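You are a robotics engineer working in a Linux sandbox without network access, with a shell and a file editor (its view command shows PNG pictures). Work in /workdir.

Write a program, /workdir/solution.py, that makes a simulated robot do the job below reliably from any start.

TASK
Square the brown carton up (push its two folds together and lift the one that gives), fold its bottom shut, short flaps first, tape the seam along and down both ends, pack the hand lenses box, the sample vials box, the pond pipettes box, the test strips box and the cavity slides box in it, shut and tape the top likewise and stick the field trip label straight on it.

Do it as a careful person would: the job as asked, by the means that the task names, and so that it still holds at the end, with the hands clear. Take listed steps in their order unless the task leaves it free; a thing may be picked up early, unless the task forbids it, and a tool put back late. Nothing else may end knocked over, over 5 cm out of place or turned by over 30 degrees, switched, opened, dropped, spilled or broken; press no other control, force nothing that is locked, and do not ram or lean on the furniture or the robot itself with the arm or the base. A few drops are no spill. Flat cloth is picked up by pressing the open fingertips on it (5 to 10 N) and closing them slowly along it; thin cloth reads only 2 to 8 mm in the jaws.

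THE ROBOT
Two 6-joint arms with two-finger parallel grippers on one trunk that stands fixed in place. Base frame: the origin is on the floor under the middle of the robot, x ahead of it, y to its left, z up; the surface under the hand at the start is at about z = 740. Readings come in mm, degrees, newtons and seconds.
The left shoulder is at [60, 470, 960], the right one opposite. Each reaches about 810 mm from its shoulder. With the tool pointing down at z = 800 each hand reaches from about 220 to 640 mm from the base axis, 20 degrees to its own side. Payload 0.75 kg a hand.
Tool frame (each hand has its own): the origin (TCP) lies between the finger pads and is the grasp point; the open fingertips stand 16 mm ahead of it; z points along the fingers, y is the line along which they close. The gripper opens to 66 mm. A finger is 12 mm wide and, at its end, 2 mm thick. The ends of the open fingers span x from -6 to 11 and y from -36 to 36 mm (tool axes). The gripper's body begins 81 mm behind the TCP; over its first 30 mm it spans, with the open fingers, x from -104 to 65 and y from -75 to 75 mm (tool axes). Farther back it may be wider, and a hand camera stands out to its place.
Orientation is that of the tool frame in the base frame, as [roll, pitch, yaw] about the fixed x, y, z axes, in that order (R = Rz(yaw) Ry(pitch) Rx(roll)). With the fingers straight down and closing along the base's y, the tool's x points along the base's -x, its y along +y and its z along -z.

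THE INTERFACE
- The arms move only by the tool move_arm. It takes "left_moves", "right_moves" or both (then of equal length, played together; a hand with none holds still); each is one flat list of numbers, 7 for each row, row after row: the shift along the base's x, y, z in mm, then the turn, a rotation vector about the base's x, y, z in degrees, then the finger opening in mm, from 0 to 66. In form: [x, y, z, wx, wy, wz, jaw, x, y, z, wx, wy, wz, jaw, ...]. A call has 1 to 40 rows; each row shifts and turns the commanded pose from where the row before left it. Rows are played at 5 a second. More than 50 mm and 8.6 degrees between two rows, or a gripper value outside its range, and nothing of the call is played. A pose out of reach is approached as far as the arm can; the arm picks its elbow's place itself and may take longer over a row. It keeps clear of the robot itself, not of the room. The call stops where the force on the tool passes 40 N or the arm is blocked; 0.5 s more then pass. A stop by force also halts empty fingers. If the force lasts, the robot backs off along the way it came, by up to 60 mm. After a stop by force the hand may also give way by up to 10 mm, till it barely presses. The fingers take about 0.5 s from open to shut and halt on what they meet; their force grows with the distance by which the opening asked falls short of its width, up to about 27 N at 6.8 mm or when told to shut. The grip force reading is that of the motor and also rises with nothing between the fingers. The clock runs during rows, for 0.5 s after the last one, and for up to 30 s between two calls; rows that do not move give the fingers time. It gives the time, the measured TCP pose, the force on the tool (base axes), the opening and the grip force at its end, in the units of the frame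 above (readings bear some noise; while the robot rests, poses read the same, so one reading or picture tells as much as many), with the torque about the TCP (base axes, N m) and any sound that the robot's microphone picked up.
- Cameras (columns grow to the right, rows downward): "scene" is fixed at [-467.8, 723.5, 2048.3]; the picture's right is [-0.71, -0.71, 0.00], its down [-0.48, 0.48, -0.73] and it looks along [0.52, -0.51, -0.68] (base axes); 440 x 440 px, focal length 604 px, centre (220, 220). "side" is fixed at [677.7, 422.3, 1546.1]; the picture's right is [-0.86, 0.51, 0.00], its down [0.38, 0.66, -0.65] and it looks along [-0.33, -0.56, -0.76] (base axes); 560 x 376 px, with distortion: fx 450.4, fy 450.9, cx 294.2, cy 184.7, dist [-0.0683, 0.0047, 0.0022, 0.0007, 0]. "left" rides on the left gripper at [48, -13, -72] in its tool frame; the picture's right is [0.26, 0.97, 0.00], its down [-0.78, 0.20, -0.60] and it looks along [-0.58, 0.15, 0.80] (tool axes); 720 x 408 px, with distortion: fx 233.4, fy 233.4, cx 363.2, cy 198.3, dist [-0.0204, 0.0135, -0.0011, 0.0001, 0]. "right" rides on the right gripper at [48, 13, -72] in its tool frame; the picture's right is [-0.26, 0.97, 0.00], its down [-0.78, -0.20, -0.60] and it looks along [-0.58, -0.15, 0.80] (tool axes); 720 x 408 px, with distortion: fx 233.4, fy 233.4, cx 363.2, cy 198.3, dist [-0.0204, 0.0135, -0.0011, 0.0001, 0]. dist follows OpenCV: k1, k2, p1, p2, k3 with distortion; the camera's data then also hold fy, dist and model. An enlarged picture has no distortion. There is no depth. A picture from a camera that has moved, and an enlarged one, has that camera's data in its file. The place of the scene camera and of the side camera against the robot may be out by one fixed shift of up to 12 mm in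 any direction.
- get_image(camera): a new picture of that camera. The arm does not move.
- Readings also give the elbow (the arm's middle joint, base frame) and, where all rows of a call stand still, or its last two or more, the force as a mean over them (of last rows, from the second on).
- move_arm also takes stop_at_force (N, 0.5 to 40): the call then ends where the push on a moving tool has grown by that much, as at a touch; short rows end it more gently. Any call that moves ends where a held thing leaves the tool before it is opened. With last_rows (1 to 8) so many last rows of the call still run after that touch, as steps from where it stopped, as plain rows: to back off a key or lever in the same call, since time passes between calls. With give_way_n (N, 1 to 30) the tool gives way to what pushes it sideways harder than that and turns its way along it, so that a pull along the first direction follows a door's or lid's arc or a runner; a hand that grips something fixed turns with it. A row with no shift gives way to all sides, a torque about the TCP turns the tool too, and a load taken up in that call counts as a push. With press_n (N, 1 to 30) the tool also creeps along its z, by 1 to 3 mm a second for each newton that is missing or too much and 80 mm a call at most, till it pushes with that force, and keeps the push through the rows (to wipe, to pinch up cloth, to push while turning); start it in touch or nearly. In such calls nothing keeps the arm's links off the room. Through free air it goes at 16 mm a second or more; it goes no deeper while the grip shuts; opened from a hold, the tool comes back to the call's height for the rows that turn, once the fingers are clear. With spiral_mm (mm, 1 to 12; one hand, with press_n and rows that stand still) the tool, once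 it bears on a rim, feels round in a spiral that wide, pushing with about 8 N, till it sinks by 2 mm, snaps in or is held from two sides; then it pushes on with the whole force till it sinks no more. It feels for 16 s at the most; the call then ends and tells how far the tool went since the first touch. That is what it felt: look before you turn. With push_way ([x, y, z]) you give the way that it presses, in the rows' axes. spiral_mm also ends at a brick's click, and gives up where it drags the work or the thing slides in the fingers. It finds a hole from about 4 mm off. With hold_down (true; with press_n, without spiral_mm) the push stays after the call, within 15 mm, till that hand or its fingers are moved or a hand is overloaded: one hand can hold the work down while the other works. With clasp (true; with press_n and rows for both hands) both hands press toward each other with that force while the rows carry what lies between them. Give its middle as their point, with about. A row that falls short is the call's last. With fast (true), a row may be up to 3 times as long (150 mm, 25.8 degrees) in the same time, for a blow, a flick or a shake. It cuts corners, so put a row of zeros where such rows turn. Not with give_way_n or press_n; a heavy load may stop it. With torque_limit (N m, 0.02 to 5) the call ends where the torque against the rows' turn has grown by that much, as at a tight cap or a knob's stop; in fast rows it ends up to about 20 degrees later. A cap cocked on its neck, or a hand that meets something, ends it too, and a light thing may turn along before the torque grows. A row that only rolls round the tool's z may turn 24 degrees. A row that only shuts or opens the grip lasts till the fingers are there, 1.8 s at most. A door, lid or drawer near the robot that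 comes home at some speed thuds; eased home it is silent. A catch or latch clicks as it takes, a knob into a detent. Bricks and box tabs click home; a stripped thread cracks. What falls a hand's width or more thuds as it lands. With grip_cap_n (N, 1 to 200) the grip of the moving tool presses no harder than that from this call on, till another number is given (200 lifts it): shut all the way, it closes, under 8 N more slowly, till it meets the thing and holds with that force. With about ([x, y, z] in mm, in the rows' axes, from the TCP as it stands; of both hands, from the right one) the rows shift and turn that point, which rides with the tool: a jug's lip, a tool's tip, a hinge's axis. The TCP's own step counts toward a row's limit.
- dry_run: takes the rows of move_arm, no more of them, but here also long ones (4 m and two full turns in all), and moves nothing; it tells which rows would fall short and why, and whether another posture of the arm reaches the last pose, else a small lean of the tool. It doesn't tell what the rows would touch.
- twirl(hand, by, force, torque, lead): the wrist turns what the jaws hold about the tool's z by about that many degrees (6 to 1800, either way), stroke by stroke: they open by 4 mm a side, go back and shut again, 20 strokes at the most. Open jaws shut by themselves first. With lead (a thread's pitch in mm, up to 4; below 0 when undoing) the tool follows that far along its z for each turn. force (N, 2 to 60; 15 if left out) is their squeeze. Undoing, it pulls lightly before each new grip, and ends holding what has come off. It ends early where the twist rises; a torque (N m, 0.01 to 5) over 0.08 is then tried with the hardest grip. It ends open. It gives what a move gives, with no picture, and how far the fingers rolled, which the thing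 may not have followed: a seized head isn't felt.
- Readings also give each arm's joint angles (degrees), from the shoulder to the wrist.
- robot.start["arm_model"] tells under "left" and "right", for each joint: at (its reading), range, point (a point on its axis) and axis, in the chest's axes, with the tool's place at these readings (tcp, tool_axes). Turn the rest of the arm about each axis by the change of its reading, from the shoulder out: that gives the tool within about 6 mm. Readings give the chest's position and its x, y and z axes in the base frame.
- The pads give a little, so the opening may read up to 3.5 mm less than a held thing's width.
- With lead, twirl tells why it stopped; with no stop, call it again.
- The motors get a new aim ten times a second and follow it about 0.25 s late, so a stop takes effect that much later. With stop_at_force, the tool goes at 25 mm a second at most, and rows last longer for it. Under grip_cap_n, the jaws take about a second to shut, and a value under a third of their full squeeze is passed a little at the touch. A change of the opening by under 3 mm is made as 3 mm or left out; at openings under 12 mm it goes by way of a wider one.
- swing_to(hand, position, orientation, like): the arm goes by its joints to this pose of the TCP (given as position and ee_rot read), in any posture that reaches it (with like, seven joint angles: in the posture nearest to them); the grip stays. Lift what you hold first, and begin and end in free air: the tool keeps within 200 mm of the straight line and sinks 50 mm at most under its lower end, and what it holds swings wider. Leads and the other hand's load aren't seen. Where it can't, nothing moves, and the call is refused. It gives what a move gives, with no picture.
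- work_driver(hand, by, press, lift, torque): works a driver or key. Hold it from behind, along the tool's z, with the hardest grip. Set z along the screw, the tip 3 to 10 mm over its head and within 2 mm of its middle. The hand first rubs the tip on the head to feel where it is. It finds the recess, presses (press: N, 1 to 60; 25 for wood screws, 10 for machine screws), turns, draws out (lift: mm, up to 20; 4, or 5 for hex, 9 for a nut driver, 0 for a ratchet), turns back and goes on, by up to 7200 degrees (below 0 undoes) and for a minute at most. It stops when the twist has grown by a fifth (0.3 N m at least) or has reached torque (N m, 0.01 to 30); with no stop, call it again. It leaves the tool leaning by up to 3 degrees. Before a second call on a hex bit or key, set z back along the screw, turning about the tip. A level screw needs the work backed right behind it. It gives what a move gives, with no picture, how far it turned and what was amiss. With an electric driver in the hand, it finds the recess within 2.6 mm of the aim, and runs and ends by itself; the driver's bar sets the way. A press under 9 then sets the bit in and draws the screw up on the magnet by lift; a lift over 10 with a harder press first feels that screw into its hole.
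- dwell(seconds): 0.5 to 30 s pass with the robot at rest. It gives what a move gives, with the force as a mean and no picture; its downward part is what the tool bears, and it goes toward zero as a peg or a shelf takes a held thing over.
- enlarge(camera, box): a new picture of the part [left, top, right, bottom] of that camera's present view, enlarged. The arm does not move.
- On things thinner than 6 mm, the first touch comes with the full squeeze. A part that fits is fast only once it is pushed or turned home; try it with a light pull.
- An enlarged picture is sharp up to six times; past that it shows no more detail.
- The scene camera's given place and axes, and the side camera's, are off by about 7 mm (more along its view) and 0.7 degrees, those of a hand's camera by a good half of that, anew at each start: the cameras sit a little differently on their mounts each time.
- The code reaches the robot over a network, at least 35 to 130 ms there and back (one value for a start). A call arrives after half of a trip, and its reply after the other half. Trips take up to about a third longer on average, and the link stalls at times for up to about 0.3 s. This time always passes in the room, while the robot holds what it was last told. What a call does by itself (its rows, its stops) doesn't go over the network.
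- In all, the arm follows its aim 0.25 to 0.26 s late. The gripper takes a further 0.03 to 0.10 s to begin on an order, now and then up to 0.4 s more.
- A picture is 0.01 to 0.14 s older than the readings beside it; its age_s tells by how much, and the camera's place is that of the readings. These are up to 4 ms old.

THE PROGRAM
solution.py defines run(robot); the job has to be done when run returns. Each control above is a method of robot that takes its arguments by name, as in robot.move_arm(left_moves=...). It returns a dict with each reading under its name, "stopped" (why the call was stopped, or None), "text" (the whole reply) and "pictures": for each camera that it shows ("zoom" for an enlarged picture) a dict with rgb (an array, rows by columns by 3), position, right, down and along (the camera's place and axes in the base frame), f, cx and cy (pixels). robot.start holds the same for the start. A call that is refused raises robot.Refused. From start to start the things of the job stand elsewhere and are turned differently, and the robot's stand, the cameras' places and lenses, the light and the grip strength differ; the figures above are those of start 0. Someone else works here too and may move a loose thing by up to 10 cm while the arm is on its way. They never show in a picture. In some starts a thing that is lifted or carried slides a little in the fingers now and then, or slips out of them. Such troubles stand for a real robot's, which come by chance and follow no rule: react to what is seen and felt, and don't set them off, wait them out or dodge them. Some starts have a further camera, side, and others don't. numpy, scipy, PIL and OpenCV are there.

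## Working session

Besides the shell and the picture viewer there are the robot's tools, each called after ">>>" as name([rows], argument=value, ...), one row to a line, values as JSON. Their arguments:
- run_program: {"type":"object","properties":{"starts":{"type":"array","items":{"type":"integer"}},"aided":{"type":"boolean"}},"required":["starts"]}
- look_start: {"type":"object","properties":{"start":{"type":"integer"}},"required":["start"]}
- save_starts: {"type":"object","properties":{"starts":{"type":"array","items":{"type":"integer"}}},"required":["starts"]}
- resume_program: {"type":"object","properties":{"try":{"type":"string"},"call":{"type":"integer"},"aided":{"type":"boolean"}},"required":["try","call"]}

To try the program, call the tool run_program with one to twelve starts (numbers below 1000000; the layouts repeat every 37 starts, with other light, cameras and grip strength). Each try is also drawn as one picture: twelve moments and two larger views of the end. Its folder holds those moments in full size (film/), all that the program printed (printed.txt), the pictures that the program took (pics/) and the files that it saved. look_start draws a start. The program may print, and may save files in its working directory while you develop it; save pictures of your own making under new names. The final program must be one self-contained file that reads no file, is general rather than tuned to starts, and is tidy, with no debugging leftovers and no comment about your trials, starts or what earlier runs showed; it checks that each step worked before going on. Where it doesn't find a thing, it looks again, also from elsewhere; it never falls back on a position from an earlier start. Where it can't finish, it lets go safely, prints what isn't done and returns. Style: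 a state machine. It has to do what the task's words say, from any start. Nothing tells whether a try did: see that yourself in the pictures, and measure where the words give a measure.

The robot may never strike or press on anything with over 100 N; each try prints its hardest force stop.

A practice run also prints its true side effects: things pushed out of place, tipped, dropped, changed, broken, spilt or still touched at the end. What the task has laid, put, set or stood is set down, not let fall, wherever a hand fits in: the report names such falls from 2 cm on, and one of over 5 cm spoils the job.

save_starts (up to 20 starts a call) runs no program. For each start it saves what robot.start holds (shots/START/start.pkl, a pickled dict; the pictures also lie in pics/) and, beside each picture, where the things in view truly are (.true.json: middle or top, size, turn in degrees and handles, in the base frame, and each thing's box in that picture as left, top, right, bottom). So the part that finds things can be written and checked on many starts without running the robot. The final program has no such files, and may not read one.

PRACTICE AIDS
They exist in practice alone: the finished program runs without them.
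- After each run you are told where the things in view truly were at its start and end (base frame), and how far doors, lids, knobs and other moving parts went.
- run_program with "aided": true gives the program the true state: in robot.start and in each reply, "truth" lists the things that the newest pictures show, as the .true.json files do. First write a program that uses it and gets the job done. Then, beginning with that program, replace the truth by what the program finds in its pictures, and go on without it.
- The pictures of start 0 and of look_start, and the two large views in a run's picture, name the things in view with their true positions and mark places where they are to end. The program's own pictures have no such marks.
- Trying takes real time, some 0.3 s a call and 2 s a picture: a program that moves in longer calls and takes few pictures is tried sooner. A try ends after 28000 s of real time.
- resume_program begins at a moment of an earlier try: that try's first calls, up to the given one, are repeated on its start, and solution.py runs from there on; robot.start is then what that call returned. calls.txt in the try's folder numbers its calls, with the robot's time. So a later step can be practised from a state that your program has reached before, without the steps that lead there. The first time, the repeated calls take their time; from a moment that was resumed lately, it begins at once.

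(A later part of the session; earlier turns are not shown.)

```bash
cd /workdir; wc -l src/*.py; cat tools/lg.sh; ls runs | tail -12
```

```text
   134 src/dev.py
   173 src/eyes.py
     7 src/head.py
   858 src/job.py
   188 src/kin.py
     5 src/main.py
   104 src/model.py
   208 src/moves.py
   187 src/rig.py
   119 src/room.py
   178 src/shapes.py
   196 src/sight.py
   132 src/view.py
   134 src/worker.py
  2623 total
#!/bin/bash
# lg.sh RUN a b : log lines between call numbers a and b (states), without box lines
awk -v a=${2:-0} -v b=${3:-99999} '/^==/{n=$3} n>=a && n<=b' /workdir/runs/$1/log.txt | grep -v "^   \(hand l\|sample\|pond\|test s\|cavity\|held\|pick\|put\|shows\|fixed\|gauge\)" | sed 's/np.float64//g; s/  */ /g; s/\[ /[/g; s/(the readings are.*//' | cut -c1-${W:-170}
110_start42
111_start40
112_start40
113_start24
114_start24
115_start16
116_start0
116_start2
116_start22
116_start28
116_start31
116_start35
```

```bash
cd /workdir; sed -n 1,430p src/job.py
```

```text
STEPS = ("square the carton up", "fold the bottom shut", "tape the bottom", *(f"pack the {name} box" for name in BOXES),
         "fold the top shut", "tape the top", "stick the label on straight")
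MOST_TRIES = 6


class Job(Worker):
    """The states of the job; each returns the name of the next one."""

    def __init__(self, rig, eyes):
        super().__init__(rig, eyes)
        self.done, self.tries = set(), collections.Counter()
        self.stances, self.carried, self.packed = ["lying"], {}, {}
        self.hang, self.trim, self.firmer = None, np.zeros(3), 0
        self.label_plan, self.stuck = None, None

    def run(self, state="survey"):
        while state:
            mark(self, state)  # dev
            try:
                state = getattr(self, state)()
            except Trouble as trouble:
                print(f"{state}: {trouble}")
                failed(self, state, trouble)  # dev
                self.tries[state, len(self.done)] += 1
                tired = self.tries[state, len(self.done)] >= MOST_TRIES
                state = None if state == "give_up" else "give_up" if tired else "take_stock"
        undone = [step for step in STEPS if step not in self.done]
        print("Not done: " + ", ".join(undone) if undone else "The job is done.")

    # After a step that has not worked

    def let_go(self):
        """Puts back what the hands hold and takes them away from the work."""
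        for hand in HANDS[::-1]:
            if hand in self.carried:
                self.return_box(hand)
            elif hand == "right" and self.hang is not None:
                self.return_gun()
            elif not (self.label_plan and self.label_plan[0] == hand):
                self.draw_back(hand)
            self.busy.discard(hand)
        for hand in HANDS:
            self.park(hand)
            self.rig.renew(hand)

    def give_up(self):
        self.let_go()

    def take_stock(self):
        """Looks how things stand and picks the state to go on with."""
        self.let_go()
        if self.edge is None:
            return "survey"
        guesses = [self.carton.but(stance=stance) for stance in self.stances]
        guesses += [guess.opened(angle) for guess in guesses if guess.stance == "lying" for angle in (2.0, 35.0, 82.0)]
        self.find_carton(*guesses, size=560, opening=25.0, flaps=25.0)
        middle = self.carton.pose[:3, 3]
        for hand in HANDS:
            any(self.look_out(hand, T) for T in lookouts(hand, middle))
        self.eyes.glance(middle, 560)
        self.carton = self.eyes.carton(self.carton, opening=25.0, flaps=25.0) or self.carton
        self.park(*HANDS)
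        self.stances, flaps, end = [self.carton.stance], self.carton.upper, self.carton.end
        for name in list(self.boxes):
            self.find_box(name)
        if self.carton.stance == "lying":
            return "clear_site"
        if self.misplaced():
            return "bring_back"
        if f"tape the {end}" in self.done:
            if end == "bottom":
                return "turn_upright"
            return "lay_label" if self.label_plan else "fetch_label" if self.stuck is None else "check_label"
        if end == "top" and self.boxes:
            return "splay_flaps"
        if f"fold the {end} shut" in self.done or min(flaps["near"], flaps["far"]) > 35:
            return "hold_flaps"
        if flaps["near"] > 25:
            return "fold_near_flap"
        return "brace_carton" if end == "bottom" else "fold_short_flaps"

    def misplaced(self):
        """Whether the carton stands too far from its site; after several failed steps, less will do."""
        carton, stage = self.carton, len(self.done)
        distance, turn = gap(carton.pose, carton.but(**self.site(carton.stance)).pose)
        slack = 1.0 if sum(count for (_, at), count in self.tries.items() if at == stage) < 3 else 0.45
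        shutting = f"tape the {carton.end}" not in self.done and not (carton.end == "top" and self.boxes)
        beyond = shutting and best_posture("left", [holding_down(carton.rim, 12, 0, -12 * Z)])[1] < 1
        return self.tries["bring_back", stage] < 3 and (distance > 35 * slack or turn > 12 * slack or beyond)

    def bring_back(self):
        self.tries["bring_back", len(self.done)] += 1
        self.clear(self.work_zone())
        grip, dip = ((20, 0, 13), 12) if self.carton.end == "top" else ((0, 0, 0), -12)
        self.carry_carton(self.carton.but(**self.site(self.carton.stance)), grip, (dip, dip), 0)
        return "take_stock"

    # The flat carton

    def survey(self):
        rig, eyes = self.rig, self.eyes
        eyes.seen = []
        for postures in zip(*SURVEY.values()):
            rig.sweep({hand: [vec(*joints)] for hand, joints in zip(SURVEY, postures)}, hold=1)
            eyes.seen += [eyes.look(hand) for hand in HANDS]
        eyes.calibrate_hands()
        self.park(*HANDS)
        middle, flat = vec(400, -150, TABLE), Carton("lying", 0, 0, -90, 2.0)
        self.carton = self.find("carton", lambda: eyes.carton(flat, anywhere=True), middle, 600, fresh=False)
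        for name in BOXES:
            self.find_box(name, fresh=False)
        self.gun, self.label = self.find_level("gun", None, fresh=False), self.find_level("label", None, fresh=False)
        mat = self.find("mat", lambda: eyes.mat(self.carton), middle, 600, fresh=False)
        self.edge = mat[0, 3] - 178
        card = panel_blocks(self.carton)
        parts = [("card", card, []), ("mat", moved(MAT_TOP, mat), card), ("white", moved(LABEL_WHITE, self.label), []),
                 ("red", moved(GUN_HANDLE + GUN_HUB, self.gun), moved(GUN_ROLL, self.gun))]
        parts += [(name, *(moved(blocks, T) for blocks in box_looks(name))) for name, T in self.boxes.items()]
        boxes = np.mean([T[:3, 3] for T in self.boxes.values()], axis=0)
        eyes.calibrate_fixed(parts, [self.carton.pose[:3, 3], self.gun[:3, 3], boxes])
        return "clear_site"

    def site(self, stance):
        """Where both arms can work on the carton."""
        x = max(352.0 if stance == "upright" else 322.0, self.edge + 90)
        if stance == "lying":
            feeder = apply(self.label, [(-62, -27, 0), (62, -27, 0)])[:, 0].min()
            return dict(stance=stance, yaw=-90.0, x=min(x + 25, feeder - 130), y=-195.0)
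        if stance == "bottom up":
            return dict(stance=stance, yaw=-90.0, x=x, y=-157 - 0.2 * (x - 322))
        return dict(stance=stance, yaw=-90.0, x=x, y=-155 - 0.25 * max(self.edge - 228, 0) if self.boxes else -146.0)

    def clear_site(self):
        """Moves the boxes that lie in the way, and those that the standing carton would put out of reach."""
        self.clear(self.work_zone(150))
        for name in self.nearest_first():
            if self.remoteness(name) > 610:
                self.shift_box(name, self.free_places(name))
        self.park("left")
        return "stand_bottom_up" if self.carton.opening > 65 else "drag_carton"

    def drag_carton(self):
        """Slides the flat carton to where both hands can get at its folds."""
        rig, goal = self.rig, self.carton.but(opening=2.0, **self.site("lying"))
        for _ in range(4):
            F, G = self.carton.foot, goal.foot
            distance, turn = gap(F, G)
            if distance < 18 and turn < 5 and self.carton.opening < 15:
                return "open_carton"
            swings = max(0, int(np.ceil((5 * turn - distance) / 100)))
            way = [on_flat_carton(shifted(blend(F, G, t), 25 * Y * np.sin(2 * np.pi * swings * t)), force=6)
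                   for t in np.linspace(0, 1, 4 * max(swings, 1) + 1)]
            self.begin("right", [on_flat_carton(F, 70 + self.carton.slant[2])] + way, OPEN)
            self.confirm_carton()
            rig.move(right=on_flat_carton(F, 12), step=15)
            rig.move(right=way[0], step=2.5, hold=1)
            rig.move(right=way[1:], step=10, turn=3, hold=1)
            rig.move(right=[on_flat_carton(G), on_flat_carton(G, 90)])
            creased = self.carton.opening > 5
            self.find_carton(goal.opened(2.0 + 6 * creased), opening=15.0 * creased)
        raise Trouble("the flat carton does not follow the hand")

    def open_carton(self):
        """Pushes the two folds together, lifts the one that gives and bends it past square."""
        rig, F = self.rig, self.carton.foot
        left_end, right_end = -LONG / 2, LONG / 2 + SHORT
        ajar = (self.carton.opening - 2.5) * (self.carton.opening > 5)
        tips = {"left": FINGERTIP, "right": FINGERTIP - Y * OPEN / 2}

        def tip(hand):
            return apply(rig.arms[hand].pose, tips[hand])

        def span():
            return np.linalg.norm(tip("left") - tip("right"))

        self.begin("left", [chisel("left", F, left_end - 14, z) for z in (45, 0)], SHUT)
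        self.begin("right", [chisel("right", F, right_end + 14, 45)] + [raised_fold(F, a) for a in (0, 45, 90, 135)], OPEN)
        self.confirm_carton()
        F = self.carton.foot
        rig.move(left=chisel("left", F, left_end - 14, 8), right=chisel("right", F, right_end + 14, 8), step=15)
        rig.move(left=chisel("left", F, left_end - 14, 0, -6 * Z), right=chisel("right", F, right_end + 14, 0, -6 * Z),
                 step=4, hold=1)
        heights = ((1.5, 4.5), (1.0, 4.5), (1.5, 4.0), (1.0, 5.0))[self.tries["open_carton", 0] % 4]
        FL, FR = (shifted(F, Z * (tip(hand)[2] - MAT + height)) for hand, height in zip(HANDS, heights))
        rig.move(left=[chisel("left", FL, left_end - 12, 3), chisel("left", FL, left_end - 6, 0)],
                 right=[raised_fold(FR, ajar + 1, off=12), raised_fold(FR, ajar, off=6)], step=4, hold=1)
        rig.settle(*HANDS, within=0.6)
        rig.move(left=chisel("left", FL, left_end + 1, 0, X * 6), right=raised_fold(FR, ajar, 6, off=-1), step=3, hold=1)
        flat = span()
        rig.move(right=raised_fold(FR, ajar + 8, 8, off=-1), step=5)
        caught = span() > LONG + SHORT - 12
        log("   span", flat, span(), end="")  # dev
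        if caught:
            rig.move(left=chisel("left", FL, left_end, 0, X * 20), right=raised_fold(FR, ajar + 12, 20), step=4, hold=1)
            rig.move(right=[raised_fold(FR, a, 20) for a in (20 + ajar / 2, 28)], step=8, hold=1)
        log("", flat - span(), FL[2, 3] - MAT, FR[2, 3] - MAT)  # dev
        if not (caught and 5 < flat - span() < 24):
            rig.move(left=chisel("left", FL, left_end - 10, 3), right=raised_fold(FR, 15, off=10), step=6)
            raise Trouble("the fold did not give")
        rig.move(left=[chisel("left", FL, left_end, 0, X * 12)] * 4,
                 right=[raised_fold(FR, a, 14) for a in (40, 55, 70, 84)], step=12)
        rig.move(right=raised_fold(FR, 86, 18, 5), step=6)
        self.carton = self.carton.but(opening=85.0, x=F[0, 3], y=F[1, 3])
        rig.move(left=[chisel("left", FL, left_end - 20, 5), chisel("left", FL, left_end - 120, 130)])
        rig.move(right=[raised_fold(FR, a, push, 6) for a, push in ((95, 18), (105, 16), (120, 12), (134, 10))], step=12)
        rig.move(right=[raised_fold(FR, a, off=off) for a, off in ((125, 0), (110, 0), (95, 0), (85, 8), (75, 70))], step=16)
        self.find_carton(self.carton, self.carton.opened(35.0), self.carton.opened(5.0), opening=15.0)
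        if self.carton.opening < 65:
            raise Trouble("the carton has sprung back")
        return "stand_bottom_up"

    def carry_carton(self, end, grip, dips, turn):
        """Clasps the carton by its end walls, turns it about its length and sets it down as `end`."""
        rig, B = self.rig, end.pose

        def stops():
            A, back = self.carton.pose, B @ pose(rot(X, -turn))
            way = [(A, dips[0]), (shifted(A, 12 * Z), dips[0])]
            for t in np.linspace(0, 1, 2 + abs(turn) // 22):
                C = blend(A, back, t) @ pose(rot(X, turn * t))
                lowest = apply(C @ inverse(A), self.carton.corners())[:, 2].min()
                way.append((shifted(C, Z * (MAT + (48 if turn else 14) - lowest)), dips[0] + (dips[1] - dips[0]) * t))
            return way + [(shifted(B, 14 * Z), dips[1])]

        def both(*way, **how):
            return {hand: [clasp(hand, C, grip, dip, **how) for C, dip in way] for hand in HANDS}

        for hand in HANDS:
            near = clasp(hand, shifted(self.carton.pose, 25 * Z), grip, dips[0], off=50)
            self.begin(hand, [near] + both(*stops())[hand], OPEN - 10 - abs(grip[1]) * 0.4)
        self.confirm_carton()
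        way, self.stances = stops(), [end.stance, self.carton.stance]
        rig.move(**both(way[0], off=12), hold=1)
        rig.move(**both(way[0], force=12), step=4, hold=1)
        rig.move(**both(*way[1:], force=12), step=16)
        rig.move(**both((shifted(B, Z), dips[1]), force=12), step=4, hold=1)
        rig.move(**both((shifted(B, Z), dips[1]), off=10), step=5)
        rig.move(**both((shifted(B, 25 * Z), dips[1]), off=55))
        self.find_carton(end)
        self.stances = [end.stance]

    def stand_bottom_up(self):
        self.carry_carton(self.carton.but(opening=90.0, **self.site("bottom up")), (0, 40, 0), (0, -12), -90)
        self.done.add("square the carton up")
        return "brace_carton"

    def brace_carton(self):
        """Creases one short flap inward, where it keeps the walls square."""
        rig, B, start = self.rig, self.carton.rim, self.carton.upper["left"]
        if start > 15:
            return "fold_short_flaps"
        self.begin("right", [on_flap_top(B, start, 120)] + [on_flap_top(B, a) for a in (start, 55)], OPEN)
        B = self.confirm_carton()
        rig.move(right=on_flap_top(B, start), step=16, hold=1)
        if rig.grip("right", SHUT, grip_cap_n=FULL_GRIP_N) < 1:
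            raise Trouble("the short flap is not in the jaws")
        goal = self.carton.but(**self.site("bottom up"))
        G = goal.rim @ pose(None, -X * LONG / 2) @ pose(rot(Z, -6)) @ pose(None, X * LONG / 2)
        rig.move(right=[on_flap_top(blend(B, G, a / 55), a) for a in (10, 20, 30, 40, 48, 55, 55)], step=12, hold=1)
        rig.move(right=[on_flap_top(G, a) for a in (45, 35, 26)], step=12, hold=1)
        rig.grip("right", 24)
        rig.move(right=on_flap_top(G, 26, 120))
        self.find_carton(goal.folded(left=26))
        return "fold_short_flaps"

    def turn_upright(self):
        self.park(*HANDS)
        self.clear(self.work_zone())
        self.carry_carton(self.carton.but(**self.site("upright")), (14, 0, 13), (-12, 12), 180)
        return "splay_flaps"

    def splay_flaps(self):
        """Bends the top flaps outward, two at a time, so that the hand fits between them."""
        rig = self.rig
        for sides, farthest in ((("left", "right"), (56, 70)), (("near", "far"), (80, 92))):
            if max(self.carton.upper[side] for side in sides) < -18:
                continue

            def both(angles, lift=0.0, force=0.0):
                return {hand: [in_flap(self.carton.rim, side, min(a, most), force * (a > 0), lift) for a in angles]
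                        for hand, side, most in zip(HANDS, sides, farthest)}

            arc = np.linspace(-28, max(farthest), 11)
            for hand in HANDS:
                self.begin(hand, both([-28], 60)[hand] + both(arc)[hand], SHUT)
            self.confirm_carton()
            rig.move(**both(arc, force=3), step=12, hold=2)
            rig.move(**both([60, 45, 30]), step=15)
            rig.move(**both([20], 70))
            self.find_carton(self.carton.folded(**{side: -0.6 * (most - 12) for side, most in zip(sides, farthest)}), flaps=15.0)
        if max(self.carton.upper.values()) > -12:
            raise Trouble("a top flap still stands in the way")
        return "pack_boxes"

    # The boxes

    def work_zone(self, beyond=63):
        x = self.site("bottom up")["x"]
        return block(HERE, (x - 90, -420, TABLE - 20), (x + beyond, 135, TABLE + 60))

    def plan_carry(self, hand, name, T, places, packing=False):
        """A grip that serves on the box at T and at one of the places, or None."""
        others, fingers = self.things(name)[1:], hand_skin(OPEN)

        def free(tool, room):
            return (best_posture(hand, [shifted(tool, 60 * Z), tool])[1] > 3 and apply(tool, fingers)[:, 2].min() > TABLE + 2
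                    and all(clearance(apply(shifted(tool, z * Z), fingers), others) > room for z in (0, 20, 40, 60)))

        for grab, held in box_grips(BOXES[name], packing):
            if free(T @ grab, 3):
                for place in places:
                    if (place @ held)[0, 0] < 0 if packing else free(place @ held, 6):
                        return grab, held, place
        return None

    def holds_box(self, hand, name):
        return abs(self.rig.arms[hand].width - BOXES[name][1] + 1) < 5

    def check_held(self, hand):
        name = self.carried[hand][0]
        if not self.holds_box(hand, name):
            raise Trouble(f"the {name} box has left the jaws")

    def take_box(self, hand, name, grab, held):
        rig, size, before = self.rig, BOXES[name], self.boxes[name]
        self.begin(hand, [shifted(before @ grab, 60 * Z), before @ grab], OPEN)
        self.busy.add(hand)
        self.find_box(name)
        distance, turn = gap(before, self.boxes[name])
        if distance > 14 or turn > 10:
            raise Trouble(f"the {name} box is not where it was")
        pick = self.boxes[name] @ grab
        rig.move(**{hand: shifted(pick, 22 * Z)}, step=20)
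        rig.settle(hand, tries=1, within=2.0)
        peek_box(self, hand, name, pick)  # dev
        rig.move(**{hand: pick}, step=10, hold=1)
        rig.settle(hand, tries=1, within=4.0)
        log("   pick", name, rig.arms[hand].pose[:3, 3] - pick[:3, 3])  # dev
        peek_box(self, hand, name, pick)  # dev
        if rig.arms[hand].pose[2, 3] > pick[2, 3] + 9:
            raise Trouble(f"the fingers have landed on the {name} box")
        rig.grip(hand, SHUT, rows=6, grip_cap_n=BOX_GRIP_N)
        if not self.holds_box(hand, name):
            raise Trouble(f"the {name} box is not in the jaws")
        self.carried[hand], self.load[hand] = (name, held), apply(inverse(held), skin(-size / 2, size / 2))
        rig.move(**{hand: [shifted(pick, 12 * Z), shifted(pick, 60 * Z)]}, step=15, hold=1)
        self.check_held(hand)

    def set_box(self, hand, place, over=60.0):
        """Sets the carried box down at a place, coming from so high over it."""
        rig, (name, held) = self.rig, self.carried[hand]
        self.begin(hand, [shifted(place @ held, over * Z), place @ held], without=[name])
        self.check_held(hand)
        seen = self.eyes.box_in_hand(hand, name, held)
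        if seen is not None and np.any(np.array(gap(seen, held)) > (4, 6)):
            held = seen
            self.carried[hand] = name, held
        put = place @ held
        rig.move(**{hand: [shifted(put, over * Z), shifted(put, 40 * Z)]}, step=20, hold=1)
        rig.settle(hand, tries=1, within=1.5)
        rig.move(**{hand: put}, step=8, hold=1)
        if rig.arms[hand].pose[2, 3] > put[2, 3] + 3:
            rig.settle(hand, tries=1)
        log("   put", name, rig.arms[hand].pose[:3, 3] - put[:3, 3])  # dev
        if rig.arms[hand].pose[2, 3] > put[2, 3] + 9:
            raise Trouble(f"something is in the way of the {name} box")
        rig.grip(hand, min(BOXES[name][1] + 8, OPEN), grip_cap_n=FULL_GRIP_N)
        self.boxes[name] = place
        del self.carried[hand], self.load[hand]
        rig.move(**{hand: [shifted(put, 25 * Z), shifted(put, over * Z)]}, step=20)
        self.busy.discard(hand)

    def return_box(self, hand):
        """Puts the carried box back where it was taken, if it is still in the jaws."""
        arm, (name, _) = self.rig.arms[hand], self.carried[hand]
        with contextlib.suppress(Trouble):
            self.rig.move(**{hand: shifted(arm.goal, Z * np.clip(TABLE + 170 - arm.goal[2, 3], 10, 130))}, step=15)
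        if self.holds_box(hand, name):
            self.set_box(hand, self.boxes[name])
        else:
            del self.carried[hand], self.load[hand]

    def remoteness(self, name):
        return np.linalg.norm(self.boxes[name][:2, 3] - SHOULDER["left"][:2])

    def nearest_first(self):
        return sorted(self.boxes, key=self.remoteness)

    def free_places(self, name, rows=range(190, 431, 40)):
        """Places for a box on the left, clear of the other things."""
        size, others = BOXES[name], self.things(name)[1:]
        spots = [vec(x, y, TABLE + size[2] / 2) for y in rows for x in np.arange(self.edge + 65, 521, 40)]
        places = [pose(rot(Z, bearing("left", at) + turn), at) for turn in (0, 60, 120) for at in spots]
        top = skin(-size / 2 + size[2] * Z, size / 2)
        return [T @ pose(rot(Z, turn)) for T in places if clearance(apply(T, top), others) > 35 for turn in (0, 180)]

    def turn_box(self, name):
        """Pushes one end of a box that no grip reaches, so that it comes to point at the left arm."""
        T, size, others = self.boxes[name], BOXES[name], self.things(name)
        for way in box_pushes(T, size):
            if best_posture("left", way)[1] > 0 and min(clearance(apply(P, hand_skin(SHUT)), others) for P in way) > 2:
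                self.park("right")
                self.begin("left", way, SHUT)
                self.rig.move(left=way[1:], step=8)
                self.find_box(name)
                return True
        return False

    def shift_box(self, name, places):
        """Carries a box to one of the places, if need be by way of another one or after turning it."""
        ways = [("left", places), ("right", places), ("left", self.free_places(name)),
                ("right", self.free_places(name, range(110, 0, -30)))]
        for _ in range(4):
            plans = ((way, self.plan_carry(way[0], name, self.boxes[name], way[1])) for way in ways)
            (hand, goals), plan = next((found for found in plans if found[1]), (ways[0], None))
            if plan:
                grab, held, place = plan
                self.park(OTHER[hand])
                self.take_box(hand, name, grab, held)
                self.set_box(hand, place)
                self.find_box(name)
                if goals is places:
                    return
            elif not self.turn_box(name):
                break
        raise Trouble(f"no hand gets at the {name} box")

    def clear(self, zone, but=None):
```

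```bash
cd /workdir; W=220 tools/lg.sh 116_start22 0 200 | head -80
```

```text
== survey 0 t0
 cal 2438 0.19 0.93
 C #32 LRLRLR 1786 0.97 d0.3 ly [293.5 -279.8 -80.7 2. ] [0 0 0 0] | err [-0.9 2.2 -0. 0. ] [0 0 0 0] 
 red tape gun #32 LRLRLR 472 0.58 d0.6 [383.2 -597.3 769. 3.3] | err [-2.8 2.7 0. 0.3] 
 field trip l #32 LRLRLR 608 0.53 d0.6 [568.8 -147.5 817.6 -95.6] | err [-2.2 2.5 2.6 -0.6] 
 mat [347.2 -253.7 -0. 741. ] 1955 0.84 [0.3 0.3 0.1 0.2]
== clear_site 38 t0
90 t141 l p[289.1 426.5 775. ] e[0.6 -0.4 23.6] F[-1. -0. 4.] w38.1 stopped in row 5 (left hand): the force on the tool passed its limit at 52 N 
!! TROUBLE clear_site 90 a move fell short: stopped in row 5 (left hand): the force on the tool passed its limit at 52 N 
 PEEK 91 Bb=0 Bt=0 Bw=178 Fb=0 Rb=-0 Rt=-0 Rw=2
== take_stock 91 t0
!! TROUBLE take_stock 92 the left arm cannot reach [536. -42. 811.]
 PEEK 93 Bb=0 Bt=0 Bw=178 Rb=-0 Rt=-0 Rw=2
== take_stock 93 t0
!! TROUBLE take_stock 94 the left arm cannot reach [536. -42. 811.]
 PEEK 95 Bb=0 Bt=0 Bw=178 Rb=-0 Rt=-0 Rw=2
== take_stock 95 t0
!! TROUBLE take_stock 96 the left arm cannot reach [536. -42. 811.]
 PEEK 97 Bb=0 Bt=0 Bw=178 Rb=-0 Rt=-0 Rw=2
== take_stock 97 t0
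!! TROUBLE take_stock 98 the left arm cannot reach [536. -42. 811.]
 PEEK 99 Bb=0 Bt=0 Bw=178 Rb=-0 Rt=-0 Rw=2
== take_stock 99 t0
!! TROUBLE take_stock 100 the left arm cannot reach [536. -42. 811.]
 PEEK 101 Bb=0 Bt=0 Bw=178 Rb=-0 Rt=-0 Rw=2
== take_stock 101 t0
!! TROUBLE take_stock 102 the left arm cannot reach [536. -42. 811.]
 PEEK 103 Bb=0 Bt=0 Bw=178 Rb=-0 Rt=-0 Rw=2
== give_up 103 t0
!! TROUBLE give_up 104 the left arm cannot reach [536. -42. 811.]
 PEEK 105 Bb=0 Bt=0 Bw=178 Rb=-0 Rt=-0 Rw=2
```

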